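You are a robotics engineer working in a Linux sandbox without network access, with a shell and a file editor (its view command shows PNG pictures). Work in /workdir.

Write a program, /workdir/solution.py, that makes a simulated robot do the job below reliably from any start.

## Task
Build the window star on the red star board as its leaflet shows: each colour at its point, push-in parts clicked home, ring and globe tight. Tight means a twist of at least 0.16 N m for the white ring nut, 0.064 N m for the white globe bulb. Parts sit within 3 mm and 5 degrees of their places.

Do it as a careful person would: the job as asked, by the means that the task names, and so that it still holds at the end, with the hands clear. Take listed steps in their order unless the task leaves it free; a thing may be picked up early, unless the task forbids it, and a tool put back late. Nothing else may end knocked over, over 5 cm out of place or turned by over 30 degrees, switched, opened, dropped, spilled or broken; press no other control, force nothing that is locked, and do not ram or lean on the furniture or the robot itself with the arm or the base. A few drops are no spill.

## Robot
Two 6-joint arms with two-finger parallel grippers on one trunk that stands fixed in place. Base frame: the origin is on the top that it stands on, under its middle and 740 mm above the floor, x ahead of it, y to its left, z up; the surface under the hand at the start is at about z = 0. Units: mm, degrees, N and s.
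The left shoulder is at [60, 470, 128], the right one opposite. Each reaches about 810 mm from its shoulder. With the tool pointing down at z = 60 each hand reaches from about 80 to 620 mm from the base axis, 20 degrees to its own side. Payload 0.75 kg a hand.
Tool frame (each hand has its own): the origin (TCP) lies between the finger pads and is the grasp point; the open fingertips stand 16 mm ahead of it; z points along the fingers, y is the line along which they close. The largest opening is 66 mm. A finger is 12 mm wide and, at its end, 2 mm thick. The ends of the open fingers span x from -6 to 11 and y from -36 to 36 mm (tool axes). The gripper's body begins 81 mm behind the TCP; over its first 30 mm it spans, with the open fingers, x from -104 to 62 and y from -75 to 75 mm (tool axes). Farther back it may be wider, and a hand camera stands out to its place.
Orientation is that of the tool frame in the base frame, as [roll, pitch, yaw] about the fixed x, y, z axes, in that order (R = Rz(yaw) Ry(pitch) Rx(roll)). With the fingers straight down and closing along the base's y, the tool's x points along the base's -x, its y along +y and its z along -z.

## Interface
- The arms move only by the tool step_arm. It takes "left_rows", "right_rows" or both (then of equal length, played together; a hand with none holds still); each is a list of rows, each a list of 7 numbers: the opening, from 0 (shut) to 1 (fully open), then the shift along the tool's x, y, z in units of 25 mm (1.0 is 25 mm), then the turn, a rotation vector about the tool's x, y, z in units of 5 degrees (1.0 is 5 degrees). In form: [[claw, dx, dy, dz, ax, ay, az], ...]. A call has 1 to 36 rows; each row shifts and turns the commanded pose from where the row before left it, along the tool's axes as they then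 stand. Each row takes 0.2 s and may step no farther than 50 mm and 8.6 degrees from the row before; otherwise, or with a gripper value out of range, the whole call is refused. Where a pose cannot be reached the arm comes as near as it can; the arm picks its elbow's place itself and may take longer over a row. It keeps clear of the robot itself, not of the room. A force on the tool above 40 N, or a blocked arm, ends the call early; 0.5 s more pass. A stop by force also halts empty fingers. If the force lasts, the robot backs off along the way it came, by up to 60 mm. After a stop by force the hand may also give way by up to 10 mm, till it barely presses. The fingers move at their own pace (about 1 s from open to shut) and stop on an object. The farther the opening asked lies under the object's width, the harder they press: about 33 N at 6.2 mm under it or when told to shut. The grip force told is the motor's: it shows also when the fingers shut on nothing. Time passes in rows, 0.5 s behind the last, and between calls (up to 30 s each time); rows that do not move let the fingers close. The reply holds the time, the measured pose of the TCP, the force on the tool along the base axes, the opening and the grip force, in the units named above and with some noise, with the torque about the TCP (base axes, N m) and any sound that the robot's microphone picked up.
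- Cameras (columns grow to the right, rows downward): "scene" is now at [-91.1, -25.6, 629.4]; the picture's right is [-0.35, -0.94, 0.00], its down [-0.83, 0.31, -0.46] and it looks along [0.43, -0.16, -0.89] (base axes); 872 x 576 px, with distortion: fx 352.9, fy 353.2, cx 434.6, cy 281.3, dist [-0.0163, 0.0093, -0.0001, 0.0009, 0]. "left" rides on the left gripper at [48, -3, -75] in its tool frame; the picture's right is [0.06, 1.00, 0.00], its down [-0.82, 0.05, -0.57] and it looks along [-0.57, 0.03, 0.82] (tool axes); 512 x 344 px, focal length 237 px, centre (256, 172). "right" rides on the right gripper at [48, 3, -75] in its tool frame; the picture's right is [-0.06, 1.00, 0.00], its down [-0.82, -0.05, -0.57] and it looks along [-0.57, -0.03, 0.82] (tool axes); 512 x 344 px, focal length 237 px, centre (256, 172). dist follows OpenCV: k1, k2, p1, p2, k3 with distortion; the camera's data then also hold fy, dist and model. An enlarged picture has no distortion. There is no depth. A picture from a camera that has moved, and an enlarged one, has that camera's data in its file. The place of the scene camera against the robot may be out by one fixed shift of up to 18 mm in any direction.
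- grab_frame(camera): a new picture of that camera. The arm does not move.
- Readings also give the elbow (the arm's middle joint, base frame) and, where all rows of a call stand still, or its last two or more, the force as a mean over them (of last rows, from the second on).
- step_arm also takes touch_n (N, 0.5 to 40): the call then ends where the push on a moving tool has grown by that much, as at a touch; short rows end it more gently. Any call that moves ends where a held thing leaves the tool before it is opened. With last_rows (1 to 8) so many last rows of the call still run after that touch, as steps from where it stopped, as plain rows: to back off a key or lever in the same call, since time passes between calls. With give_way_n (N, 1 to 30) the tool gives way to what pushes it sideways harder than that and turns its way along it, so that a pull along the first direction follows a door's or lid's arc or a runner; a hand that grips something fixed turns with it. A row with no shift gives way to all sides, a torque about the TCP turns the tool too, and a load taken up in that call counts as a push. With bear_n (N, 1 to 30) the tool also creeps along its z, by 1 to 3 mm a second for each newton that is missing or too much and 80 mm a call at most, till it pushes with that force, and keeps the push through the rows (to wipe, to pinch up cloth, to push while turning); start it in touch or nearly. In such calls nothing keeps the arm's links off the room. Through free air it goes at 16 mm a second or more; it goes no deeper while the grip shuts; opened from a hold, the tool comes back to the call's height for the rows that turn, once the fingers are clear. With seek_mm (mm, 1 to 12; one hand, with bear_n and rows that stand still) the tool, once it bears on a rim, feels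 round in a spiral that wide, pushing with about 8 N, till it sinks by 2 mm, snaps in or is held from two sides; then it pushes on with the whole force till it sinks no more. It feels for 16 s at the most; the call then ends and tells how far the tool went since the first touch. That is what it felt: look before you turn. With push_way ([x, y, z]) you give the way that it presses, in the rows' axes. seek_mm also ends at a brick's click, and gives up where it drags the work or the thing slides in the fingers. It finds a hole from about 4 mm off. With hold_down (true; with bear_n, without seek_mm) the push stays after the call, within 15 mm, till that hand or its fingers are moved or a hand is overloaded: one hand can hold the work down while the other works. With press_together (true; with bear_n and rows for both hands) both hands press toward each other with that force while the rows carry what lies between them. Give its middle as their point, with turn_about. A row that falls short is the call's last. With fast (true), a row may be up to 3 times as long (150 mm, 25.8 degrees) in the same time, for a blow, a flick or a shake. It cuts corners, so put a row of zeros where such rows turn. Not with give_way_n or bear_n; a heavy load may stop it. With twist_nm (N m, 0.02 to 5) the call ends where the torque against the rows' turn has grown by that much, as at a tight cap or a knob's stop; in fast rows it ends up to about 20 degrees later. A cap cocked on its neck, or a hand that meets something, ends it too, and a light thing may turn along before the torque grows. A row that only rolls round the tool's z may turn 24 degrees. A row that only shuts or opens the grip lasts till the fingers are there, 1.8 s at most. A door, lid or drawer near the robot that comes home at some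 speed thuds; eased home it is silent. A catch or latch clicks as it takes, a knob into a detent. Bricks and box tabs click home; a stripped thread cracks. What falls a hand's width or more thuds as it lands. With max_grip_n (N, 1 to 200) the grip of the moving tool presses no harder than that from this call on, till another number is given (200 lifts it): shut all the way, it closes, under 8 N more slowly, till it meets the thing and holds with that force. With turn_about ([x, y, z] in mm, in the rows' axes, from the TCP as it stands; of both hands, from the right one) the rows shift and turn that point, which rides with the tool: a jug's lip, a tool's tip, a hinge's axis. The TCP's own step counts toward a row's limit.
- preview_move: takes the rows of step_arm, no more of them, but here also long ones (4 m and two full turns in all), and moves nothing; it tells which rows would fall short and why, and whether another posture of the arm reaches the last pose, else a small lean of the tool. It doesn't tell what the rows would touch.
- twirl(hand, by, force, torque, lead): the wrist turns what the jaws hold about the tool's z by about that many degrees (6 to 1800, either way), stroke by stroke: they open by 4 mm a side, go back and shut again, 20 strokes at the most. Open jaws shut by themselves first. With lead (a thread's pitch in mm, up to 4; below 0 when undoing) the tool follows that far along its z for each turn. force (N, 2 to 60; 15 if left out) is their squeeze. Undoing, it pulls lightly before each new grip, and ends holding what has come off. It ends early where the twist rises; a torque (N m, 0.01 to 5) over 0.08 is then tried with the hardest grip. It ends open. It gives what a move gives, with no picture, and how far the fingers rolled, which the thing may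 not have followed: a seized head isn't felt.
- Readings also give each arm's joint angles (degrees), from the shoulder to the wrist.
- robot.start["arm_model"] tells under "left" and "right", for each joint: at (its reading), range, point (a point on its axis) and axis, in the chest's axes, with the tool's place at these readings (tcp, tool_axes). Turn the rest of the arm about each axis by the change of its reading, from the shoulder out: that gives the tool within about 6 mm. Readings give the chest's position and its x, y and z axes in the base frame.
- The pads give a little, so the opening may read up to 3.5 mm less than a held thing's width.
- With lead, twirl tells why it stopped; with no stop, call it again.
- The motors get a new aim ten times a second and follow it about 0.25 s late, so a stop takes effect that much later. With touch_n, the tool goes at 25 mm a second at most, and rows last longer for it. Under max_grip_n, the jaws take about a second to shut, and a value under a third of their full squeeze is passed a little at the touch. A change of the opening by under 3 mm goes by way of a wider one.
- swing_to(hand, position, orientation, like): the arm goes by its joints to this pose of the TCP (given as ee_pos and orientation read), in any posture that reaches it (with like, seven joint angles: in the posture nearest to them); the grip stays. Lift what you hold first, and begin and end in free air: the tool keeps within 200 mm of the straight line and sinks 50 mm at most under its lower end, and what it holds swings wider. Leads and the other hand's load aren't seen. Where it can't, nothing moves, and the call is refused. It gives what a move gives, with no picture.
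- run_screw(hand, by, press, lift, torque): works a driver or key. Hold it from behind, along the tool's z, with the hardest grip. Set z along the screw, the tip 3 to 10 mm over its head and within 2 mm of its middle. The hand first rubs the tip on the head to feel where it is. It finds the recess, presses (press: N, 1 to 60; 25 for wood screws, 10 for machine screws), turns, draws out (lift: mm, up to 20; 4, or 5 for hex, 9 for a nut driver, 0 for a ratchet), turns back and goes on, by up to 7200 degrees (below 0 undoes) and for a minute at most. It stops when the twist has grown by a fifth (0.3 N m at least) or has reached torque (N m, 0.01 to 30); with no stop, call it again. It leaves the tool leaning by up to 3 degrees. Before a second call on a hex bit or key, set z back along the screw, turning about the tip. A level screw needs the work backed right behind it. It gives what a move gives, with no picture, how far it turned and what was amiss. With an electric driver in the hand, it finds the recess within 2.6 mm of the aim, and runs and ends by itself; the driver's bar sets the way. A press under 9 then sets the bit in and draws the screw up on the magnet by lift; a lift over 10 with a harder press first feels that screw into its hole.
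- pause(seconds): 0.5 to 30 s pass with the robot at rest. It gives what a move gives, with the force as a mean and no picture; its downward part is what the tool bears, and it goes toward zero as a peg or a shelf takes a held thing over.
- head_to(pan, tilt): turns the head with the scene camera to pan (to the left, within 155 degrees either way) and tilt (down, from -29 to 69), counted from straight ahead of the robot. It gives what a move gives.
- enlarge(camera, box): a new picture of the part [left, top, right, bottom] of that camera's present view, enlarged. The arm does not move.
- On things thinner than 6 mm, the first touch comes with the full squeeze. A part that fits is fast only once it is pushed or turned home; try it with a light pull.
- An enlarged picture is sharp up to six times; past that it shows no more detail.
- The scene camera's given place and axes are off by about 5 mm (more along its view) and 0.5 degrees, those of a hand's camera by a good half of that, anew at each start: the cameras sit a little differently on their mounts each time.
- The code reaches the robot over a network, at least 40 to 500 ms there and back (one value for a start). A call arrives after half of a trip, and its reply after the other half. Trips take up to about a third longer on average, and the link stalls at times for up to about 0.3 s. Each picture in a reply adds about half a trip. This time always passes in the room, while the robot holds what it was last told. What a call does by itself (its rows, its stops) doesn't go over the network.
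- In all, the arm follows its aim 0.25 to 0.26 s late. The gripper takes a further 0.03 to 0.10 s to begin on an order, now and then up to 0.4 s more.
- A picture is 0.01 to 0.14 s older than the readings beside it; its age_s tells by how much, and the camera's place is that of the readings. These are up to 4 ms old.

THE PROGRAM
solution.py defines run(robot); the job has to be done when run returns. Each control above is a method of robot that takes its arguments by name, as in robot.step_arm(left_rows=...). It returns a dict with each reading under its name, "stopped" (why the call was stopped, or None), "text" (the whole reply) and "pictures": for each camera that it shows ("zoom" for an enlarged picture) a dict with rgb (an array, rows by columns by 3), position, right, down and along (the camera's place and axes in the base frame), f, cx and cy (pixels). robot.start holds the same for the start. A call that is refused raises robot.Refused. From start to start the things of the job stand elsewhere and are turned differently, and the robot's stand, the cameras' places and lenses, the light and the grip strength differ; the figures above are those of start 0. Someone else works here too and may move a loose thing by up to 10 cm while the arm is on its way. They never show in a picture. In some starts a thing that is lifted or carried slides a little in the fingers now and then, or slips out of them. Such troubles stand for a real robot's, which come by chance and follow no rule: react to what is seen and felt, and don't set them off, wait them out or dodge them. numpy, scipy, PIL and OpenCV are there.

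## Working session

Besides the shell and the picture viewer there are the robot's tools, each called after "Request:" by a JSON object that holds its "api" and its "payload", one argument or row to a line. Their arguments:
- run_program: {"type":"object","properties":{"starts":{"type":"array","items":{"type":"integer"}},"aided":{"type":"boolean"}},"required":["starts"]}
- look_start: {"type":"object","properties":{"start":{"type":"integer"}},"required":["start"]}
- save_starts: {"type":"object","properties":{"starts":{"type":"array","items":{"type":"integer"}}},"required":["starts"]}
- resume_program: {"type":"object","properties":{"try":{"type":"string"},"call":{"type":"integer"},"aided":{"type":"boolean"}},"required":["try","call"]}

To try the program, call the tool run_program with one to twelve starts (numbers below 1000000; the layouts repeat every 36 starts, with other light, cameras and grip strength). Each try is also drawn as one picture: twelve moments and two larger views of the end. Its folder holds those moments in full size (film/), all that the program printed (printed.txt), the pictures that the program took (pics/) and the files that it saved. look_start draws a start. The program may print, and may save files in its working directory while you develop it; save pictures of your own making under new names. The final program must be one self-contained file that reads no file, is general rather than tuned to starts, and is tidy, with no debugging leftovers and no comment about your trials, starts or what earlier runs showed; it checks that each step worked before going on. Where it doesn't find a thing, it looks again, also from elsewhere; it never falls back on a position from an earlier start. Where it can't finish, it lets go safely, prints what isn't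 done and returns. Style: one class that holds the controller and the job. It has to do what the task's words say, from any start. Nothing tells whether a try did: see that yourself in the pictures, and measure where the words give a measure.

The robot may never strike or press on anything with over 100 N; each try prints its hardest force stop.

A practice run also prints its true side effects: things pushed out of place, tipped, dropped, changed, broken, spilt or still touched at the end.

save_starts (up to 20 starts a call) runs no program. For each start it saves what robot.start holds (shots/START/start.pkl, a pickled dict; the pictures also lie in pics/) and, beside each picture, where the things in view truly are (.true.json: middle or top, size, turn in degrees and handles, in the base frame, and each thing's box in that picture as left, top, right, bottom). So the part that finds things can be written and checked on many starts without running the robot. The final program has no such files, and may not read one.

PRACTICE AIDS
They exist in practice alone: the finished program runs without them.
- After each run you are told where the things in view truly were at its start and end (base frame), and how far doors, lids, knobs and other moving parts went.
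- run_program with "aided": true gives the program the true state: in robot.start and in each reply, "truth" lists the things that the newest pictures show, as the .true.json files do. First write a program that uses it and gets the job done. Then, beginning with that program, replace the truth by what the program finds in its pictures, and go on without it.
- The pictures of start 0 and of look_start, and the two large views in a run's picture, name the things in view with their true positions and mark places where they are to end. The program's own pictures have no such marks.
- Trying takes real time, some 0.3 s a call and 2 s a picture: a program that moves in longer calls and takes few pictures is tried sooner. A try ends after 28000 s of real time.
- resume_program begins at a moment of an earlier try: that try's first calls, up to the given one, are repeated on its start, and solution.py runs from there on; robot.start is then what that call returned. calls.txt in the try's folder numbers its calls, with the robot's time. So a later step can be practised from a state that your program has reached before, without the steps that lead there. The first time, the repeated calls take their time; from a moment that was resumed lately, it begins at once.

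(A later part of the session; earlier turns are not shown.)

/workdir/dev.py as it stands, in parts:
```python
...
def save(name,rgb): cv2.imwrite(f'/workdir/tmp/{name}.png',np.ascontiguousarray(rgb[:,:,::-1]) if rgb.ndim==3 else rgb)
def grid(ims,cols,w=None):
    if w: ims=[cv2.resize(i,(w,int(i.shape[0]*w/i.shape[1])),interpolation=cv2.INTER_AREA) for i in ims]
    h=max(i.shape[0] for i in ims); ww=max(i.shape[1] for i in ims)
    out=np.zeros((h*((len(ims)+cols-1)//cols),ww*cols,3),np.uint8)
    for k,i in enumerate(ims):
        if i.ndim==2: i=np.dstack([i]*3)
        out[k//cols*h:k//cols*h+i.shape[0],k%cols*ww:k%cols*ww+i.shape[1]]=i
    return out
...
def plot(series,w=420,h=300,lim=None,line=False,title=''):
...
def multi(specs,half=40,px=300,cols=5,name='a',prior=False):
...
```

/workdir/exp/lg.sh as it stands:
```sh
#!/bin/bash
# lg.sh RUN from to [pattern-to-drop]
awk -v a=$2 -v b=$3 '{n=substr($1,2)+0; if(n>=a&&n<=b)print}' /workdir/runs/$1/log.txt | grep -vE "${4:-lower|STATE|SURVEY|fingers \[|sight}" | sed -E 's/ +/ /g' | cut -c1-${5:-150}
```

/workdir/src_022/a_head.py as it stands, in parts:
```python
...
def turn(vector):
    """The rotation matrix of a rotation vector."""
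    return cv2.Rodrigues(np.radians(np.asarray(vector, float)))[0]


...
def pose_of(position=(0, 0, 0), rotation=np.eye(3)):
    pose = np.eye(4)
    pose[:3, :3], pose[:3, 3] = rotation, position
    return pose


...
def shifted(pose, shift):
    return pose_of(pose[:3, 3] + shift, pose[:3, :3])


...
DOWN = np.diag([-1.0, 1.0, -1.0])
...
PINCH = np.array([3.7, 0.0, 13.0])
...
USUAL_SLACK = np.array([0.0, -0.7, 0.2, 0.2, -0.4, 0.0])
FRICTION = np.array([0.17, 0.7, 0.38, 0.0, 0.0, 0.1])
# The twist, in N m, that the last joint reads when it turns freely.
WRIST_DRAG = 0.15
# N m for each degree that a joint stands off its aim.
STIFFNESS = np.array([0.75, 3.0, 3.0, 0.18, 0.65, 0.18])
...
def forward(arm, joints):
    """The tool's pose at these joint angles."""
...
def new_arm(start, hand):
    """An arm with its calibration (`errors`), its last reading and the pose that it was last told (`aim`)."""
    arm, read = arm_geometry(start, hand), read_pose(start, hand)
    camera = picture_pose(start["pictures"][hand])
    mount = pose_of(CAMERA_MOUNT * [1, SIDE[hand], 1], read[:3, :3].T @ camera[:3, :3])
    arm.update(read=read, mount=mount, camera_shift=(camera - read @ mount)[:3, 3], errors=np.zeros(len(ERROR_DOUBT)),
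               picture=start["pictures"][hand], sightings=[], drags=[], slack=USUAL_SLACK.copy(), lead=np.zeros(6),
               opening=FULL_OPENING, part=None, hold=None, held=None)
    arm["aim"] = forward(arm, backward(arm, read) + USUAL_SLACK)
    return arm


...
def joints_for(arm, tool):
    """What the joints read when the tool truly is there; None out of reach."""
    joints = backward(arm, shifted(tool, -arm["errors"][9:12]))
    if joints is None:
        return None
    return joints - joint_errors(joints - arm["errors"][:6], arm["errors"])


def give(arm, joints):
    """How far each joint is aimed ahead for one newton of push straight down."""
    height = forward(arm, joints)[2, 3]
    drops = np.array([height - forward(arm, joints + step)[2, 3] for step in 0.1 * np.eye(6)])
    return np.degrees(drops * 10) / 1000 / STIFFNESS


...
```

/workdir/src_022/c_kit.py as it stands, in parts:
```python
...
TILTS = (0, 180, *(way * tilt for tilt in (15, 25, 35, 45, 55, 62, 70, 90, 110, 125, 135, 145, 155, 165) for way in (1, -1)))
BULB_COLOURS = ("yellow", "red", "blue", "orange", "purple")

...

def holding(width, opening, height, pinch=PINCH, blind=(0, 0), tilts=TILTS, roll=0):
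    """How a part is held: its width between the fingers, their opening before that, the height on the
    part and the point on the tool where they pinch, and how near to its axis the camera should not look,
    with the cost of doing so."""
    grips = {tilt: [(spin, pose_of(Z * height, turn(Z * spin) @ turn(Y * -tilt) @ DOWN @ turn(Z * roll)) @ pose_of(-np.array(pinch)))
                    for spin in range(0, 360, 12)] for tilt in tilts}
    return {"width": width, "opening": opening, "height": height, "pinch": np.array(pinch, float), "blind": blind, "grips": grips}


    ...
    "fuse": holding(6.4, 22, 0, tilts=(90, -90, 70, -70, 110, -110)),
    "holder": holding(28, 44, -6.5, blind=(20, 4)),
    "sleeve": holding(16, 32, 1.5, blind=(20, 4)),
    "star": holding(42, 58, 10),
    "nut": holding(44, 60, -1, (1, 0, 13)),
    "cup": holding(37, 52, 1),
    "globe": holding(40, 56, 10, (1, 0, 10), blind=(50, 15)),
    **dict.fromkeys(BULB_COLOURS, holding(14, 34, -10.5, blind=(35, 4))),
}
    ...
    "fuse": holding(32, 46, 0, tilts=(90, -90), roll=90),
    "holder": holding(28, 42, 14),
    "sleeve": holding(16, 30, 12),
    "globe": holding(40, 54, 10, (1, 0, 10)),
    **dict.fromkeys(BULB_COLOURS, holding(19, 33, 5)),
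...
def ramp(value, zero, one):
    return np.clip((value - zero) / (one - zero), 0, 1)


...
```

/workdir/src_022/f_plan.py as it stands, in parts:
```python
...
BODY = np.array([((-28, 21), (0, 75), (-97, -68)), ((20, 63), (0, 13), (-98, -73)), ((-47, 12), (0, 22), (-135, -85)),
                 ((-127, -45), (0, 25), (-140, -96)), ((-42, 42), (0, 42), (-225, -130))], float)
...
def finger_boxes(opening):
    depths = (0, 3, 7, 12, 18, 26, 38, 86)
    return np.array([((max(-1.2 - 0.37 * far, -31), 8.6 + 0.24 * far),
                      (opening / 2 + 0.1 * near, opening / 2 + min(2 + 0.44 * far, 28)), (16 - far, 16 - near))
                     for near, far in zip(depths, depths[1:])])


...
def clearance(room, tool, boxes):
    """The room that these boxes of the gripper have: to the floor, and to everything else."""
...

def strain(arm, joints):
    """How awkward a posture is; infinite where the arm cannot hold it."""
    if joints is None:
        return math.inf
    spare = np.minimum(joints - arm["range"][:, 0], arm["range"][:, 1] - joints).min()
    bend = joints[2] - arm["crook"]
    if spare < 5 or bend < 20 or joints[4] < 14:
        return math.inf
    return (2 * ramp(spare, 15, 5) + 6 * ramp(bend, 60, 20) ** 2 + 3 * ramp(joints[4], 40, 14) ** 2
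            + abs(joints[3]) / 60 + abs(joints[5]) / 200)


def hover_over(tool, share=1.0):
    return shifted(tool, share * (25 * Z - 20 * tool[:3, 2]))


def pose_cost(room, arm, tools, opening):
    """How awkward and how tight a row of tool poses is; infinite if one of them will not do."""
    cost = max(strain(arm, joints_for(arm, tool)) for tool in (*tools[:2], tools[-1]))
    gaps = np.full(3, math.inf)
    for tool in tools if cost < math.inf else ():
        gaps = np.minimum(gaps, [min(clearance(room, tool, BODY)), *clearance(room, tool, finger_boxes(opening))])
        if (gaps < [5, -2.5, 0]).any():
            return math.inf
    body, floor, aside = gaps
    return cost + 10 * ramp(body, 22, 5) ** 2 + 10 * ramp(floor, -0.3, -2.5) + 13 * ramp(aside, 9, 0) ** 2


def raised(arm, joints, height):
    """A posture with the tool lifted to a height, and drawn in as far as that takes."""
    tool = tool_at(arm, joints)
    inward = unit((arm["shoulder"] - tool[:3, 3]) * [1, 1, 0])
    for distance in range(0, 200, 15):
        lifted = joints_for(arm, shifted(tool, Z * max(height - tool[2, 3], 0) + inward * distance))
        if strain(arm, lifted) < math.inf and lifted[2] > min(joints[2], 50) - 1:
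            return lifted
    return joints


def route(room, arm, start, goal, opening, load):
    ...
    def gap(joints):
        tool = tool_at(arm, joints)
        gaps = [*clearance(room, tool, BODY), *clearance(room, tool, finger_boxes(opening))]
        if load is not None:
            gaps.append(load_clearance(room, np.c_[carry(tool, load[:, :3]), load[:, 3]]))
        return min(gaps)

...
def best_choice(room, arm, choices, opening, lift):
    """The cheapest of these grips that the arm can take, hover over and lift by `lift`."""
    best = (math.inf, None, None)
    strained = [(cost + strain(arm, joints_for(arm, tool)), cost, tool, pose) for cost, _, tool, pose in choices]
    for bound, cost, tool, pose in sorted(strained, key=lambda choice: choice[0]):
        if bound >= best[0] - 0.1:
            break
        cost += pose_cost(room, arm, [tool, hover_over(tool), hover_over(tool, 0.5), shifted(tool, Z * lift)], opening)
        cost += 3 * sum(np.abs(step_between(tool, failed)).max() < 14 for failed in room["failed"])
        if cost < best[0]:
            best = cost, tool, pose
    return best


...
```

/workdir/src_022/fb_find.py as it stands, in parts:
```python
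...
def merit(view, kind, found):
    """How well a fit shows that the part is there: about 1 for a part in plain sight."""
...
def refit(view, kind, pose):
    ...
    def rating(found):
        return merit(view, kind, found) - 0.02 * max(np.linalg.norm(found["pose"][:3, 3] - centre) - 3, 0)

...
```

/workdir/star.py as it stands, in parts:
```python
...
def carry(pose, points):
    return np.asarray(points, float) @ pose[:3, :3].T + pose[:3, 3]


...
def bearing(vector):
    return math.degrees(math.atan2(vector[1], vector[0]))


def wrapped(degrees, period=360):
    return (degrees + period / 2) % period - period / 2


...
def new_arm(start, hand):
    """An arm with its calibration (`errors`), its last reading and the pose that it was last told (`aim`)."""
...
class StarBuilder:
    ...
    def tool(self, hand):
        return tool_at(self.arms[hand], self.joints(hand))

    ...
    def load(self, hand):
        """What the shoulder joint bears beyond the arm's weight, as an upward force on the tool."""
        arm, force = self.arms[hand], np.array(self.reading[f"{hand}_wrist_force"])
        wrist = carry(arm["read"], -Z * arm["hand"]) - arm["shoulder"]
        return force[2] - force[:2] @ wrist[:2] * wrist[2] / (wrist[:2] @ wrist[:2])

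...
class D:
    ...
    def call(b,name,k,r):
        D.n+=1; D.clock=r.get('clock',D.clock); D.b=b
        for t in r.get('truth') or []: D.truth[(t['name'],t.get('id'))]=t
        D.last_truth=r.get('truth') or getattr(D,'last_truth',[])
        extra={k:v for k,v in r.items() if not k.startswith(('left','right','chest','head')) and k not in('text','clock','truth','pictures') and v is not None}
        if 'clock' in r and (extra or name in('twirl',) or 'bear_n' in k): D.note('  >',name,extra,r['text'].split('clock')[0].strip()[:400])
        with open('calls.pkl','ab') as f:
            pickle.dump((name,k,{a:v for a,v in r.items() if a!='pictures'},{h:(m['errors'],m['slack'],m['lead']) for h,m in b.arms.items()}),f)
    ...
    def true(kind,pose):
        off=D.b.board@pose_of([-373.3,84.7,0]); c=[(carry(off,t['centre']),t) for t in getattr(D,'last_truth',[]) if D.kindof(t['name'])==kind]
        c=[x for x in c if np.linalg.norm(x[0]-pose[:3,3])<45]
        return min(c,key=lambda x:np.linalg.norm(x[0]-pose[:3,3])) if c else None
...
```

```bash
cd /workdir && cp solution_022.py solution.py && python - <<'E'
from dev import *
import star as S, re, collections
O=pickle.load(open('runs/023_start12/prev.pkl','rb'))
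print(O[0][2])
c=collections.Counter(re.sub(r'-?[\d.]+','#',o[2]['text'])[:260] for o in O)
for k,v in c.most_common(12): print(v,k)
E
```

```text
{'stopped': None, 'text': 'every row is in reach', 'every row is in reach': '', 'truth': [{'name': 'gold star', 'centre': [401.0, 236.0, 19.0], 'size': [224.0, 213.0, 16.0], 'yaw': -90.0, 'tilt': 0, 'foot_top_z': [11.0, 27.0]}, {'name': 'silver reflector cup', 'centre': [227.0, -523.0, 13.0], 'size': [38.0, 37.0, 14.0], 'yaw': 22.0, 'tilt': 30, 'foot_top_z': [-5.0, 31.0]}, {'name': 'silver reflector cup', 'centre': [322.0, -509.0, 18.0], 'size': [38.0, 37.0, 14.0], 'yaw': -67.0, 'tilt': 0, 'foot_top_z': [11.0, 25.0]}, {'name': 'silver reflector cup', 'centre': [177.0, -307.0, 7.0], 'size': [38.0, 37.0, 14.0], 'yaw': 10.0, 'tilt': 0, 'foot_top_z': [0.0, 14.0]}, {'name': 'silver reflector cup', 'centre': [208.0, -446.0, 7.0], 'size': [38.0, 37.0, 14.0], 'yaw': -118.0, 'tilt': 0, 'foot_top_z': [0.0, 14.0]}, {'name': 'silver reflector cup', 'centre': [450.0, -253.0, 18.0], 'size': [38.0, 37.0, 14.0], 'yaw': -108.0, 'tilt': 0, 'foot_top_z': [11.0, 25.0]}, {'name': 'glass fuse', 'centre': [244.0, 148.0, 14.0], 'size': [32.0, 6.0, 6.0], 'yaw': -46.0, 'tilt': 0, 'foot_top_z': [11.0, 17.0]}, {'name': 'white lamp holder', 'centre': [216.0, -368.0, 25.0], 'size': [38.0, 36.0, 50.0], 'yaw': -116.0, 'tilt': 0, 'foot_top_z': [0.0, 50.0]}, {'name': 'white ring nut', 'centre': [379.0, -407.0, 17.0], 'size': [45.0, 45.0, 12.0], 'yaw': -5.0, 'tilt': 0, 'foot_top_z': [11.0, 23.0]}, {'name': 'white globe bulb', 'centre': [363.0, -326.0, 41.0], 'size': [40.0, 40.0, 60.0], 'yaw': 5.0, 'tilt': 0, 'foot_top_z': [11.0, 71.0]}, {'name': 'green lamp sleeve', 'centre': [184.0, 41.0, 20.0], 'size': [22.0, 22.0, 40.0], 'yaw': -3.0, 'tilt': 0, 'foot_top_z':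 [0.0, 40.0]}, {'name': 'yellow push-in bulb', 'centre': [233.0, -204.0, 18.0], 'size': [19.0, 18.0, 54.0], 'yaw': 153.0, 'tilt': 53, 'foot_top_z': [-8.0, 44.0]}, {'name': 'green lamp sleeve', 'centre': [337.0, -255.0, 31.0], 'size': [22.0, 22.0, 40.0], 'yaw': 9.0, 'tilt': 0, 'foot_top_z': [11.0, 51.0]}, {'name': 'red push-in bulb', 'centre': [427.0, -341.0, 38.0], 'size': [19.0, 18.0, 54.0], 'yaw': -100.0, 'tilt': 0, 'foot_top_z': [11.0, 65.0]}, {'name': 'green lamp sleeve', 'centre': [184.0, -132.0, 20.0], 'size': [22.0, 22.0, 40.0], 'yaw': -16.0, 'tilt': 0, 'foot_top_z': [0.0, 40.0]}, {'name': 'blue push-in bulb', 'centre': [456.0, -481.0, 38.0], 'size': [19.0, 18.0, 54.0], 'yaw': -97.0, 'tilt': 0, 'foot_top_z': [11.0, 65.0]}]}
367 every row is in reach
170 right hand would fall short: row # (row #: the arm would meet the robot's body; short by # mm and # degrees; no clear posture reaches the last pose from here)
58 right hand would fall short: row # (row #: the arm would meet the robot's body; short by # mm and # degrees; no clear posture reaches the last pose from here; it does with the tool turned by [#, #, #] degrees about the base axes)
36 right hand would fall short: row # (row #: joint # at its end (# is at the shoulder); short by # mm and # degrees; another posture of the arm reaches the last pose)
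11 right hand would fall short: row # (row #: joint # at its end (# is at the shoulder); short by # mm and # degrees; no clear posture reaches the last pose from here; it does with the tool turned by [#, #, #] degrees about the base axes)
3 right hand would fall short: row # (row #: joint # at its end (# is at the shoulder); short by # mm and # degrees; no clear posture reaches the last pose from here)
3 right hand would fall short: row # (row #: the arm would meet the robot's body; short by # mm and # degrees; another posture of the arm reaches the last pose)
1 right hand would fall short: row # (row #: the arm can't take that pose from this posture; short by # mm and # degrees; no clear posture reaches the last pose from here)
```

```bash
cd /workdir && python - <<'E'
from dev import *
import star as S, re, collections, itertools
O=pickle.load(open('runs/023_start12/prev.pkl','rb'))
st=pickle.load(open('shots/12/start.pkl','rb')); arm=S.new_arm(st,'right'); print(arm['shoulder'],arm['range'].T,arm['hand'])
ok=[o for o in O if 'every row' in o[2]['text']]; bad=[o for o in O if "robot's body" in o[2]['text'] and 'another posture' not in o[2]['text']]
def d(o,p): return np.linalg.norm((S.carry(o[0],p)-arm['shoulder'])[:2])
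ims=[]
for f in (lambda o:(d(o,[0,0,0]),o[0][2,3]), lambda o:(d(o,[0,0,0]),d(o,[0,0,-100])), lambda o:(d(o,[0,0,-100]),o[1][2]), lambda o:(d(o,[0,0,-100]),S.wrapped(S.bearing(o[0][:3,0])-S.bearing(arm['shoulder']-o[0][:3,3])))):
    ims.append(plot([np.array([f(o) for o in bad]),np.array([f(o) for o in ok])],w=560,h=380))
save('a',grid(ims,2))
E
```

```text
[  60. -470.  128.] [[-175. -104.    2. -175. -105. -175.]
 [ 175.   70.  178.  175.  126.  175.]] 199.72916662320503
```

View /workdir/tmp/a.png

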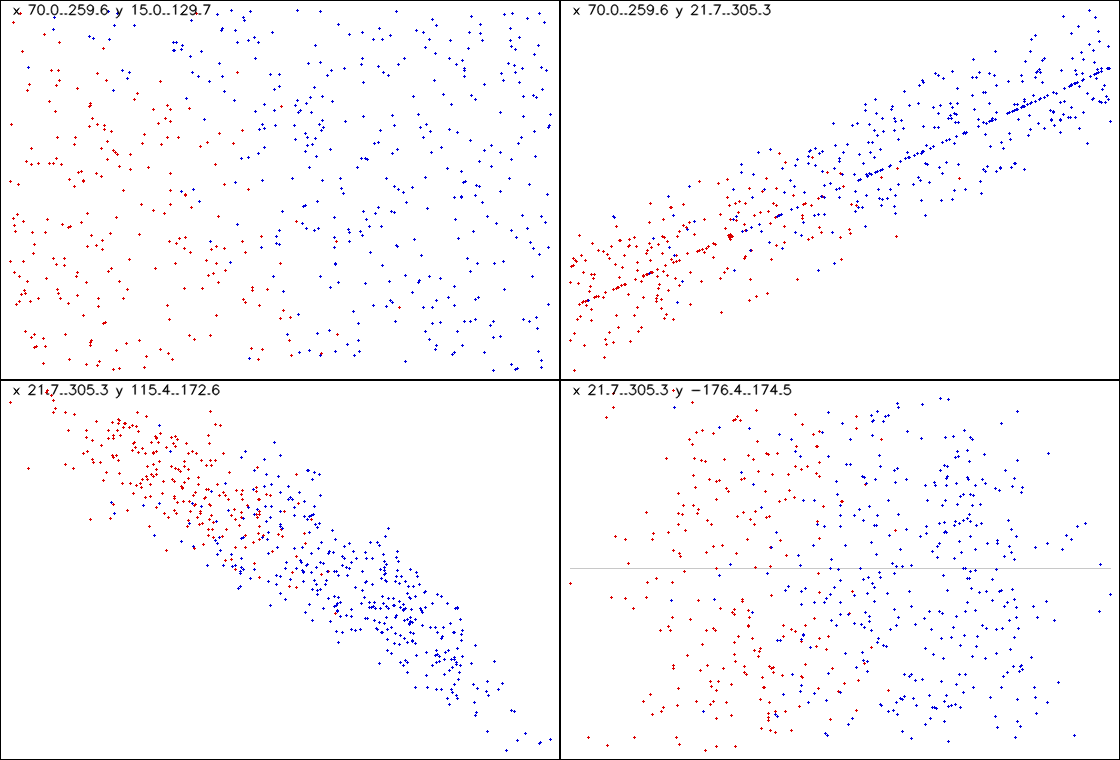

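```bash
cd /workdir && python - <<'E'
from dev import *
import star as S, re, collections, itertools
O=pickle.load(open('runs/023_start12/prev.pkl','rb'))
st=pickle.load(open('shots/12/start.pkl','rb')); arm=S.new_arm(st,'right')
ok=[o for o in O if 'every row' in o[2]['text']]; bad=[o for o in O if "robot's body" in o[2]['text'] and 'another posture' not in o[2]['text']]
T=np.array([o[0] for o in ok+bad]); y=np.r_[np.zeros(len(ok)),np.ones(len(bad))]
R=[]
for t0 in range(-20,120,10):
  for t1 in range(t0,200,20):
    for h in range(0,150,10):
        P=T[:,None,:3,3]-np.linspace(t0,t1,9)[None,:,None]*T[:,None,:3,2]-[60,-470,0]
        P[...,2]=np.maximum(P[...,2]-h,0); d=np.linalg.norm(P,axis=2).min(1)
        e,th=min((((d<th)!=y).sum(),th) for th in range(100,230,2)); R.append((e,t0,t1,h,th,d[y==1].max().round(),d[y==0].min().round()))
for r in sorted(R)[:8]: print([float(x) for x in r])
E
```

```text
[22.0, 50.0, 50.0, 10.0, 186.0, 207.0, 169.0]
[22.0, 50.0, 70.0, 10.0, 186.0, 207.0, 169.0]
[22.0, 50.0, 90.0, 10.0, 186.0, 207.0, 169.0]
[22.0, 50.0, 110.0, 10.0, 186.0, 207.0, 169.0]
[22.0, 50.0, 130.0, 10.0, 186.0, 207.0, 169.0]
[22.0, 50.0, 150.0, 10.0, 186.0, 207.0, 169.0]
[22.0, 50.0, 170.0, 10.0, 186.0, 207.0, 169.0]
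[22.0, 50.0, 190.0, 10.0, 186.0, 207.0, 169.0]
```

```bash
cd /workdir && python - <<'E'
from dev import *
import star as S, re, collections, itertools
from scipy.optimize import minimize
O=pickle.load(open('runs/023_start12/prev.pkl','rb'))
ok=[o for o in O if 'every row' in o[2]['text']]; bad=[o for o in O if "robot's body" in o[2]['text'] and 'another posture' not in o[2]['text']]
T=np.array([o[0] for o in ok+bad]); y=np.r_[np.zeros(len(ok)),np.ones(len(bad))]
def dist(p,mode):
    P=T[:,:3,3]+T[:,:3,0]*p[0]-T[:,:3,2]*p[1]-[60+p[2],-470+p[3],p[4]]
    if mode==1: P=np.maximum(np.abs(P)-[p[6],p[7],0],0)*np.c_[np.ones((len(P),2)),P[:,2]>0]
    if mode==2: P=np.c_[np.maximum(np.hypot(P[:,0],P[:,1])-p[6],0),np.maximum(P[:,2],0)]
    return np.linalg.norm(P,axis=1)-p[5]
ims=[]
for mode,p0 in ((0,[0,50,0,0,10,186,0,0]),(1,[0,50,0,0,50,110,50,50]),(2,[0,50,0,0,50,110,50,50])):
    p=np.array(p0,float)
    for w in (8,3,1.5): p=minimize(lambda p:np.logaddexp(0,dist(p,mode)*(2*y-1)/w).sum(),p,method='Powell').x
    d=dist(p,mode); print(mode,p,((d<0)!=y).sum(),np.sort(d[y==1])[-5:],np.sort(d[y==0])[:5])
P=T[:,:3,3]-T[:,:3,2]*45
for lo,hi in((0,90),(90,120),(120,150),(150,200)):
    m=(P[:,2]>lo)&(P[:,2]<hi); ims.append(plot([P[m&(y==1),:2]-[60,-470],P[m&(y==0),:2]-[60,-470]],w=450,h=450,lim=([-150,-170],[280,260])))
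save('a',grid(ims,2))
E
```

```text
0 [ -7.67  49.82 -15.23  -6.88   0.65 201.74   0.     0.  ] 20 [ 2.69  6.74  6.77  7.85 21.34] [-19.8  -10.71  -5.97  -5.48  -3.33]
1 [ -7.58  50.36 -46.5   -7.26  -6.66 213.31  24.6   -7.41] 19 [ 3.39  6.4   6.81  7.06 21.65] [-20.23  -9.94  -5.85  -5.23  -3.43]
2 [ -8.23  52.49 -15.95  -6.96  39.83 142.94  49.34  50.  ] 20 [ 2.32  4.52  5.78  6.42 20.39] [-13.73  -9.17  -8.88  -7.1   -2.9 ]
```

View /workdir/tmp/a.png

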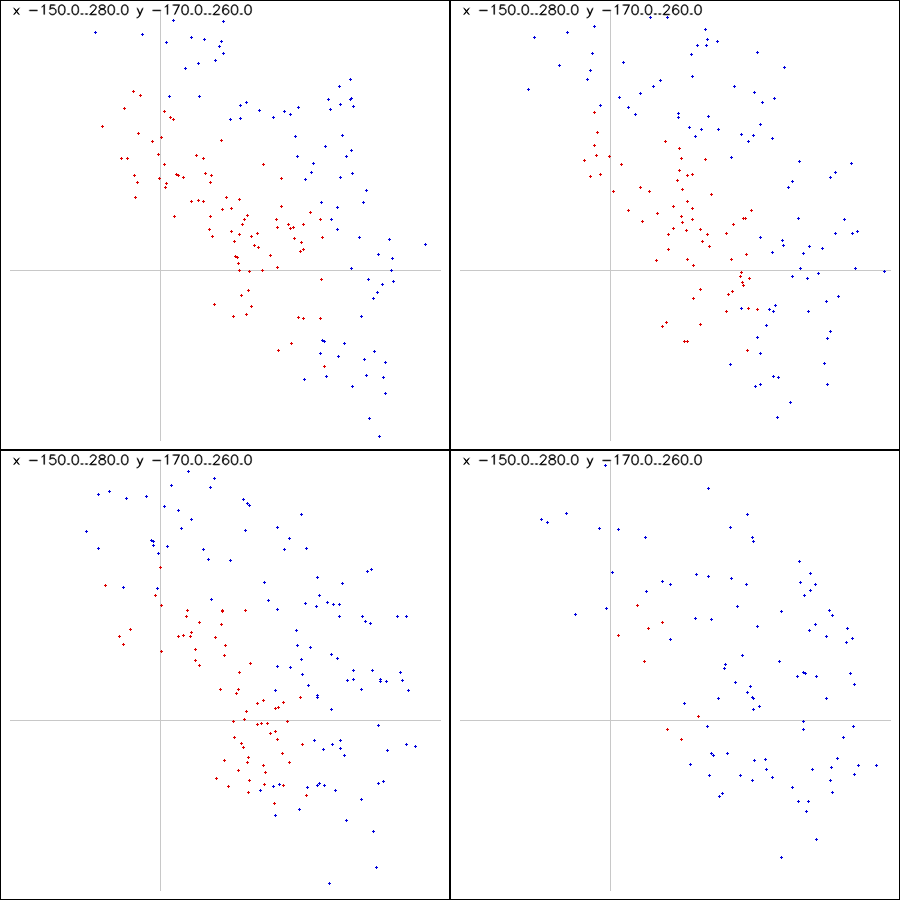

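```bash
cd /workdir
python - <<'E'
def sub(p,*pairs):
    s=open(p).read()
    for a,b in zip(pairs[::2],pairs[1::2]):
        assert s.count(a)==1,(p,a,s.count(a)); s=s.replace(a,b)
    open(p,'w').write(s)
open('ed.py','w').write('''def sub(p,*pairs):
    p='/workdir/'+p; s=open(p).read()
    for a,b in zip(pairs[::2],pairs[1::2]):
        assert s.count(a)==1,(p,a,s.count(a)); s=s.replace(a,b)
    open(p,'w').write(s)
''')
sub('src/a_head.py',
'FRICTION = np.array([0.17, 0.7, 0.38, 0.0, 0.0, 0.1])\n# The twist, in N m, that the last joint reads when it turns freely.\nWRIST_DRAG = 0.15\n',
'FRICTION = np.array([0.23, 0.7, 0.38, 0.0, 0.0, 0.1])\n# The torque, in N m, that the shoulder, the elbow and the last joint read when they turn freely.\nSHOULDER_DRAG, ELBOW_DRAG, WRIST_DRAG = 0.84, 0.78, 0.15\n',
'sightings=[], drags=[], slack','sightings=[], wall=-math.inf, slack',
'''def give(arm, joints):
    """How far each joint is aimed ahead for one newton of push straight down."""
    height = forward(arm, joints)[2, 3]
    drops = np.array([height - forward(arm, joints + step)[2, 3] for step in 0.1 * np.eye(6)])
    return np.degrees(drops * 10) / 1000 / STIFFNESS
''','''def levers(arm, joints, point):
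    """The torque, in N m, that each joint takes for one newton along each axis at a point of the tool."""
    moves = np.array([carry(forward(arm, joints + step), point) for step in 0.1 * np.eye(6)]) - carry(forward(arm, joints), point)
    return np.degrees(moves * 10) / 1000


def give(arm, joints):
    """How far each joint is aimed ahead for one newton of push straight down."""
    return levers(arm, joints, 0 * X) @ -Z / STIFFNESS
''')
sub('src/f_plan.py',
'''def strain(arm, joints):
    """How awkward a posture is; infinite where the arm cannot hold it."""
    if joints is None:
        return math.inf
    spare = np.minimum(joints - arm["range"][:, 0], arm["range"][:, 1] - joints).min()
    bend = joints[2] - arm["crook"]
    if spare < 5 or bend < 20 or joints[4] < 14:
        return math.inf
    return (2 * ramp(spare, 15, 5) + 6 * ramp(bend, 60, 20) ** 2 + 3 * ramp(joints[4], 40, 14) ** 2
            + abs(joints[3]) / 60 + abs(joints[5]) / 200)
''','''def arm_gap(arm, joints, tool):
    """The room that the upper arm has to the wall, and the hand to the zone round the arm's foot."""
    foot = arm["shoulder"] * [1, 1, 0] + arm["errors"][9:12]
    corner = foot[1] + 300 * arm["side"] * np.sin(np.radians(joints[:2])).prod()
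    return min(corner - arm["wall"] - 65, np.linalg.norm(carry(tool, (-8, 0, -50)) - foot + (15, 7 * arm["side"], 0)) - 196)


def strain(arm, tool):
    """How awkward a pose of the tool is; infinite where the arm cannot hold it."""
    joints = joints_for(arm, tool)
    if joints is None:
        return math.inf
    spare = np.minimum(joints - arm["range"][:, 0], arm["range"][:, 1] - joints).min()
    bend, gap = joints[2] - arm["crook"], arm_gap(arm, joints, tool)
    if spare < 5 or bend < 20 or joints[4] < 14 or gap < 0:
        return math.inf
    return (2 * ramp(spare, 15, 5) + 6 * ramp(bend, 60, 20) ** 2 + 3 * ramp(joints[4], 40, 14) ** 2
            + 10 * ramp(gap, 22, 0) ** 2 + abs(joints[3]) / 60 + abs(joints[5]) / 200)
''',
'max(strain(arm, joints_for(arm, tool)) for tool in','max(strain(arm, tool) for tool in',
'(cost + strain(arm, joints_for(arm, tool)), cost','(cost + strain(arm, tool), cost',
'''    """A posture with the tool lifted to a height, and drawn in as far as that takes."""''','''    """A posture with the tool lifted to a height, and drawn in or out as far as that takes."""''',
'''    for distance in range(0, 200, 15):
        lifted = joints_for(arm, shifted(tool, Z * max(height - tool[2, 3], 0) + inward * distance))
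        if strain(arm, lifted) < math.inf and lifted[2] > min(joints[2], 50) - 1:
            return lifted
''','''    for distance in sorted(range(-120, 200, 15), key=abs):
        lifted = shifted(tool, Z * max(height - tool[2, 3], 0) + inward * distance)
        if strain(arm, lifted) < max(strain(arm, tool), 8) and joints_for(arm, lifted)[2] > min(joints[2], 50) - 1:
            return joints_for(arm, lifted)
''',
'gaps = [*clearance(room, tool, BODY), *clearance(room, tool, finger_boxes(opening))]\n        if load','gaps = [arm_gap(arm, joints, tool), *clearance(room, tool, BODY), *clearance(room, tool, finger_boxes(opening))]\n        if load',
'[tool, hover_over(tool), hover_over(tool, 0.5), shifted(tool, Z * lift)]','[tool, hover_over(tool), *(shifted(tool, Z * up) for up in (7, 16, lift))]',
'''def hover_over(tool, share=1.0):
    return shifted(tool, share * (25 * Z - 20 * tool[:3, 2]))''','''def hover_over(tool):
    return shifted(tool, 25 * Z - 20 * tool[:3, 2])''')
sub('src/c_kit.py',
'''def holding(width, opening, height, pinch=PINCH, blind=(0, 0), tilts=TILTS, roll=0):
    """How a part is held: its width between the fingers, their opening before that, the height on the
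    part and the point on the tool where they pinch, and how near to its axis the camera should not look,
    with the cost of doing so."""
    grips = {tilt: [(spin, pose_of(Z * height, turn(Z * spin) @ turn(Y * -tilt) @ DOWN @ turn(Z * roll)) @ pose_of(-np.array(pinch)))
                    for spin in range(0, 360, 12)] for tilt in tilts}
    return {"width": width, "opening": opening, "height": height, "pinch": np.array(pinch, float), "blind": blind, "grips": grips}
''','''def holding(width, opening, height, rise=0, pinch=PINCH, blind=(0, 0), tilts=TILTS, roll=0):
    """How a part is held: its width between the fingers, their opening before that, the height on the
    part where they pinch and its rise for a grip from the side, the point on the tool that pinches, and
    how near to the part's axis the camera should not look, with the cost of doing so."""
    def grip(tilt, spin):
        rotation = turn(Z * spin) @ turn(Y * -tilt) @ DOWN @ turn(Z * roll)
        return pose_of(Z * (height + rise * math.sin(math.radians(min(abs(tilt), 90))) ** 2) - rotation @ pinch, rotation)

    return {"width": width, "opening": opening, "height": height, "pinch": np.array(pinch, float), "blind": blind,
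            "grips": {tilt: [(spin, grip(tilt, spin)) for spin in range(0, 360, 12)] for tilt in tilts}}
''',
'''    "holder": holding(28, 44, -6.5, blind=(20, 4)),
    "sleeve": holding(16, 32, 1.5, blind=(20, 4)),''','''    "holder": holding(28, 44, -5.5, 8, blind=(20, 4), tilts=TOP_TILTS),
    "sleeve": holding(16, 32, 1.5, 4, blind=(20, 4), tilts=TOP_TILTS),''',
'holding(44, 60, -1, (1, 0, 13))','holding(44, 60, -1, pinch=(1, 0, 13))',
'holding(40, 56, 10, (1, 0, 10), blind','holding(40, 56, 10, pinch=(1, 0, 10), blind',
'holding(14, 34, -10.5, blind=(35, 4))','holding(14, 34, -8, blind=(35, 4))',
'''    "holder": holding(28, 42, 14),
    "sleeve": holding(16, 30, 12),
    "globe": holding(40, 54, 10, (1, 0, 10)),''','''    "holder": holding(38, 52, -18),
    "sleeve": holding(22, 36, -13),
    "globe": holding(40, 54, 10, pinch=(1, 0, 10)),''',
'BULB_COLOURS = (','TOP_TILTS = tuple(tilt for tilt in TILTS if abs(tilt) <= 110)\nBULB_COLOURS = (')
sub('src/fb_find.py',
'''        return merit(view, kind, found) - 0.02 * max(''','''        score = max(merit(view, kind, found), 0.8 * found["share"] * (kind != "fuse" and found["count"] > 30))
        return score - 0.02 * max(''')
E
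exp/lg.sh 022_start0 10 170 'STATE|fingers \[|sight' 170 | head -90
```

```text
[12 5s] SURVEY 20 yellow [ 218 -524 27] m1.34 t0; holder [ 279 -333 36] m1.29 t0; orange [ 459 -391 38] m1.27 t0; red [ 527 -563 27] m1.24 t0; blue [ 395 -405 38] m1.24 t
[12 5s] PLAN fuse right 23.46 [ 236.82 -130.9 3.22] tilts 90 24 0 open 39 rest [185.26 -87.92 3.2 ] merit 1.0 0
[22 43s] look fuse [-0.22 -0.1 -0.63 -0.77 -0.12 -3.51] 0.75 err [ 0.2 -0.3 -0.4] tilt 91/0
[25 47s] lower [ -0.49 -2.13 -10.14]
[26 48s] lower [ -0.46 -2.33 -10.2 ]
[27 50s] > step_arm {'stopped': 'stopped in row 2 (right hand): the force on the tool passed its limit at 49 N (the readings are from after the stop); the commanded pose 
[27 50s] TROUBLE fuse stopped in row 2 (right hand): the force on the tool passed its limit at 49 N (the readings are from after the stop); the commanded pose is now the 
[28 51s] > step_arm {'stops so far': '1, the hardest at 49 N'} 
[29 52s] > step_arm {'stops so far': '1, the hardest at 49 N'} 
[30 59s] > step_arm {'stops so far': '1, the hardest at 49 N'} 
[35 59s] SURVEY 20 yellow [ 218 -524 27] m1.37 t0; holder [ 279 -333 36] m1.31 t0; orange [ 459 -391 38] m1.29 t0; blue [ 395 -405 38] m1.25 t0; purple [ 458 -241 38] m1.
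[35 59s] PLAN fuse right 24.46 [ 236.8 -130.98 3.22] tilts 90 24 0 open 39 rest [185.26 -87.92 3.2 ] merit 1.0 0
[36 74s] > step_arm {'stops so far': '1, the hardest at 49 N'} 
[37 74s] look fuse [-0.73 0.25 0.13 4.37 0.71 6.13] 0.94 err [-0.3 0. 0.3] tilt 86/0
[38 75s] > step_arm {'stops so far': '1, the hardest at 49 N'} 
[39 76s] > step_arm {'stops so far': '1, the hardest at 49 N'} 
[40 78s] > step_arm {'stops so far': '1, the hardest at 49 N'} 
[40 78s] lower [ 0.93 -1.47 -12.59]
[41 79s] > step_arm {'stopped': 'stopped in row 2 (right hand): the force on the tool passed its limit at 56 N (the readings are from after the stop); the commanded pose 
[41 79s] TROUBLE fuse stopped in row 2 (right hand): the force on the tool passed its limit at 56 N (the readings are from after the stop); the commanded pose is now the 
[42 80s] > step_arm {'stops so far': '2, the hardest at 56 N'} 
[43 81s] > step_arm {'stops so far': '2, the hardest at 56 N'} 
[44 86s] > step_arm {'stops so far': '2, the hardest at 56 N'} 
[49 86s] SURVEY 20 yellow [ 218 -524 27] m1.37 t0; orange [ 459 -391 38] m1.27 t0; holder [ 279 -333 36] m1.27 t0; blue [ 395 -405 38] m1.25 t0; red [ 527 -563 27] m1.25 
[49 86s] PLAN fuse right 26.6 [ 236.83 -130.98 3.21] tilts 90 24 0 open 39 rest [185.26 -87.92 3.2 ] merit 0.92 0
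[50 103s] > step_arm {'stops so far': '2, the hardest at 56 N'} 
[51 103s] look fuse [-0.42 -0.13 -0.63 -1.77 -0.29 -3.53] 0.7 err [ 0.1 -0.4 -0.4] tilt 92/0
[52 105s] > step_arm {'stops so far': '2, the hardest at 56 N'} 
[53 106s] > step_arm {'stops so far': '2, the hardest at 56 N'} 
[54 108s] > step_arm {'stops so far': '2, the hardest at 56 N'} 
[54 108s] lower [ 0.44 -0.99 -9.46]
[55 109s] > step_arm {'stops so far': '2, the hardest at 56 N'} 
[55 109s] lower [ 0.5 -1.17 -9.3 ]
[56 110s] > step_arm {'stops so far': '2, the hardest at 56 N'} 
[56 110s] lower [ 0.84 -2.41 -4.07]
[57 111s] > step_arm {'stops so far': '2, the hardest at 56 N'} 
[57 111s] lower [ 0.83 -2.25 -4.01]
[58 112s] > step_arm {'stopped': 'stopped in row 2 (right hand): the force on the tool passed its limit at 48 N (the readings are from after the stop); the commanded pose
[58 112s] TROUBLE fuse stopped in row 2 (right hand): the force on the tool passed its limit at 48 N (the readings are from after the stop); the commanded pose is now the
[59 113s] > step_arm {'stops so far': '3, the hardest at 56 N'} 
[60 115s] > step_arm {'stops so far': '3, the hardest at 56 N'} 
[61 121s] > step_arm {'stops so far': '3, the hardest at 56 N'} 
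[73 121s] SURVEY 20 yellow [ 218 -524 27] m1.36 t0; orange [ 459 -391 38] m1.30 t0; holder [ 279 -333 36] m1.29 t0; purple [ 458 -241 38] m1.25 t0; blue [ 395 -405 38] m1
[74 148s] > step_arm {'stops so far': '3, the hardest at 56 N'} 
[75 148s] round fuse [ 236.83 -130.98 25. ] [(np.float64(0.81), array([ 425.43, -105.85, 26.2 ]), ''), (np.float64(0.59), array([356.94, -39.61, 26.21]), '')]
[75 148s] PLAN fuse right 0.38 [ 425.43 -105.85 26.2 ] tilts 90 0 0 open 22 rest None merit 0.81 1
[76 153s] > step_arm {'stops so far': '3, the hardest at 56 N'} 
[77 153s] look fuse [ 2.52 -0. -0.26 -2.17 2.29 -1.12] 0.0 
[77 153s] TROUBLE fuse the part is not where it was
[78 154s] > step_arm {'stops so far': '3, the hardest at 56 N'} 
[79 156s] > step_arm {'stops so far': '3, the hardest at 56 N'} 
[80 160s] > step_arm {'stops so far': '3, the hardest at 56 N'} 
[92 160s] SURVEY 20 yellow [ 218 -524 27] m1.35 t0; orange [ 459 -391 38] m1.30 t0; holder [ 279 -333 36] m1.30 t0; blue [ 395 -405 38] m1.26 t0; purple [ 458 -241 38] m1
[93 183s] > step_arm {'stops so far': '3, the hardest at 56 N'} 
[94 183s] round fuse [ 425.43 -105.85 25. ] [(np.float64(1.01), array([ 245.75, -134.7 , 14.2 ]), 'err [ 9.4 -4. 11.2] tilt 90/0')]
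[94 183s] PLAN fuse right 3.62 [ 245.75 -134.7 14.2 ] tilts 90 0 0 open 22 rest None merit 1.01 2
[95 192s] > step_arm {'stops so far': '3, the hardest at 56 N'} 
[96 192s] look fuse [-7.69 0.39 -0.62 -9.92 -1.41 -2.38] 0.83 err [ 1.7 -3.6 10.6] tilt 100/0
[96 192s] PLAN fuse right 3.23 [ 238.06 -134.31 13.58] tilts 100 15 0 open 22 rest None merit 1.0 0
[97 194s] > step_arm {'stops so far': '3, the hardest at 56 N'} 
[98 194s] look fuse [-2.78 1.07 -0.48 -6.7 -2.18 -2.98] 0.82 err [-1.1 -2.5 10.1] tilt 107/0
[99 196s] > step_arm {'stops so far': '3, the hardest at 56 N'} 
[100 197s] > step_arm {'stops so far': '3, the hardest at 56 N'} 
[101 198s] > step_arm {'stops so far': '3, the hardest at 56 N'} 
[101 198s] lower [ 0.57 -0.37 -4.59]
[102 200s] > step_arm {'stops so far': '3, the hardest at 56 N'} 
[102 200s] lower [ 0.57 -0.16 -2.9 ]
[103 201s] > step_arm {'stops so far': '3, the hardest at 56 N'} 
[103 201s] lower [ 0.75 -0.38 -2. ]
[104 202s] > step_arm {'stops so far': '3, the hardest at 56 N'} 
[105 204s] > step_arm {'stops so far': '3, the hardest at 56 N'} 
[106 205s] > step_arm {'stops so far': '3, the hardest at 56 N'} 
[106 205s] grip 0.0 [-0.71 1.6 -2.04 -0.37 -0.04 -0.41] err [-1.1 -2.5 10.1] tilt 107/6
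[106 205s] TROUBLE fuse the fingers did not close on the part
[107 206s] > step_arm {'stops so far': '3, the hardest at 56 N'} 
[108 208s] > step_arm {'stops so far': '3, the hardest at 56 N'} 
[109 212s] > step_arm {'stops so far': '3, the hardest at 56 N'} 
[121 212s] SURVEY 20 yellow [ 218 -524 27] m1.36 t0; orange [ 459 -391 38] m1.29 t0; holder [ 279 -333 36] m1.29 t0; purple [ 458 -241 38] m1.22 t0; blue [ 395 -405 38] m
[122 235s] > step_arm {'stops so far': '3, the hardest at 56 N'} 
[123 235s] round fuse [ 238.06 -134.31 25. ] [(np.float64(0.82), array([437.79, -96.05, 26.21]), '')]
[123 235s] PLAN fuse right 8.03 [437.79 -96.05 26.21] tilts 90 0 0 open 22 rest None merit 0.82 0
[124 239s] > step_arm {'stops so far': '3, the hardest at 56 N'} 
[125 239s] look fuse [-1.78 -2.54 0. -0.47 0.39 -8.65] -0.0 
[125 239s] TROUBLE fuse the part is not where it was
[126 241s] > step_arm {'stops so far': '3, the hardest at 56 N'} 
[127 243s] > step_arm {'stops so far': '3, the hardest at 56 N'} 
[128 247s] > step_arm {'stops so far': '3, the hardest at 56 N'} 
[140 247s] SURVEY 20 yellow [ 218 -524 27] m1.38 t0; holder [ 279 -333 36] m1.29 t0; orange [ 459 -391 38] m1.28 t0; purple [ 458 -241 38] m1.23 t0; blue [ 395 -405 38] m
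[141 271s] > step_arm {'stops so far': '3, the hardest at 56 N'} 
[142 271s] round fuse [437.79 -96.05 25. ] []
```

```bash
cd /workdir && sed -i "s/k not in('text','clock','truth','pictures')/k not in('text','clock','truth','pictures','stops so far')/" exp/devtail.py && python - <<'E'
from dev import *
import star as S
multi('022.0:0022_look 022.0:0037_look 022.0:0094_round 022.0:0096_look 022.0:0075_round 022.0:0123_round 022.0:016*_look',half=45,px=330,cols=4)
for s in range(18):
    t=json.load(open(glob.glob(f'shots/{s}/pics/*scene*.true.json')[0])); t=t if isinstance(t,list) else t.get('things',t)
    print(s,[(x['centre'],x['yaw'],x['tilt']) for x in t if 'fuse' in x['name']])
E
exp/lg.sh 022_start0 165 185 'STATE|fingers \[|sight|stops so' 170
```

```text
0 [([229.0, -128.0, 3.0], 103.0, 0)]
1 [([262.0, 178.0, 14.0], 142.0, 0)]
2 [([184.0, -161.0, 3.0], 98.0, 0)]
3 [([213.0, 25.0, 3.0], 44.0, 60)]
4 [([197.0, 5.0, 3.0], 2.0, 0)]
5 [([513.0, 99.0, 14.0], 75.0, 0)]
6 [([217.0, -1.0, 3.0], 57.0, 0)]
7 [([234.0, 78.0, 12.0], -171.0, 39)]
8 [([184.0, -133.0, 3.0], -124.0, 0)]
9 [([178.0, -58.0, 3.0], 154.0, 0)]
10 [([245.0, 19.0, 14.0], -123.0, 0)]
11 [([222.0, -39.0, 3.0], 121.0, 150)]
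12 [([244.0, 148.0, 14.0], -46.0, 0)]
13 [([252.0, -81.0, 14.0], 83.0, 0)]
14 [([189.0, 71.0, 3.0], 40.0, 0)]
15 [([240.0, 145.0, 14.0], -143.0, 0)]
16 [([194.0, 13.0, 3.0], 62.0, 0)]
17 [([186.0, -52.0, 3.0], -54.0, 0)]
[166 330s] round fuse [180.12 -72.96 25. ] [(np.float64(0.99), array([ 231.97, -129.82, 3.21]), 'err [-0.4 2. 0.2] tilt 90/90'), (np.float64(0.66), array([370.95, -32.25,
[166 330s] PLAN fuse right 13.24 [ 231.97 -129.82 3.21] tilts 90 20 20 open 15 rest None merit 0.99 0
[168 336s] look fuse [ 0.01 -1.03 0.19 1.94 0.48 0.96] 0.95 err [-0.4 0.9 0.4] tilt 88/90
[171 340s] lower [-0.13 1.08 -4.31]
[172 341s] lower [-0.19 0.13 -3.71]
[173 342s] lower [ 0.11 -0.42 -3.43]
[176 350s] grip 4.9 [-0.93 0.54 2.42 0.1 -0.12 0.02] err [0.6 0.9 0.4] tilt 88/91
[180 358s] held [-1.02 -0.85 0.78 0.22 -1.44 0.61] 0.63 err [-0.2 0.4 0. ] tilt 91/91
[182 362s] lower [-0.23 0.5 -5.44]
[183 363s] lower [ 0.24 1.15 -3.22]
[184 364s] lower [ 0.25 1.23 -0.69]
[185 365s] lower [-0.54 -0.18 -0.79]
```

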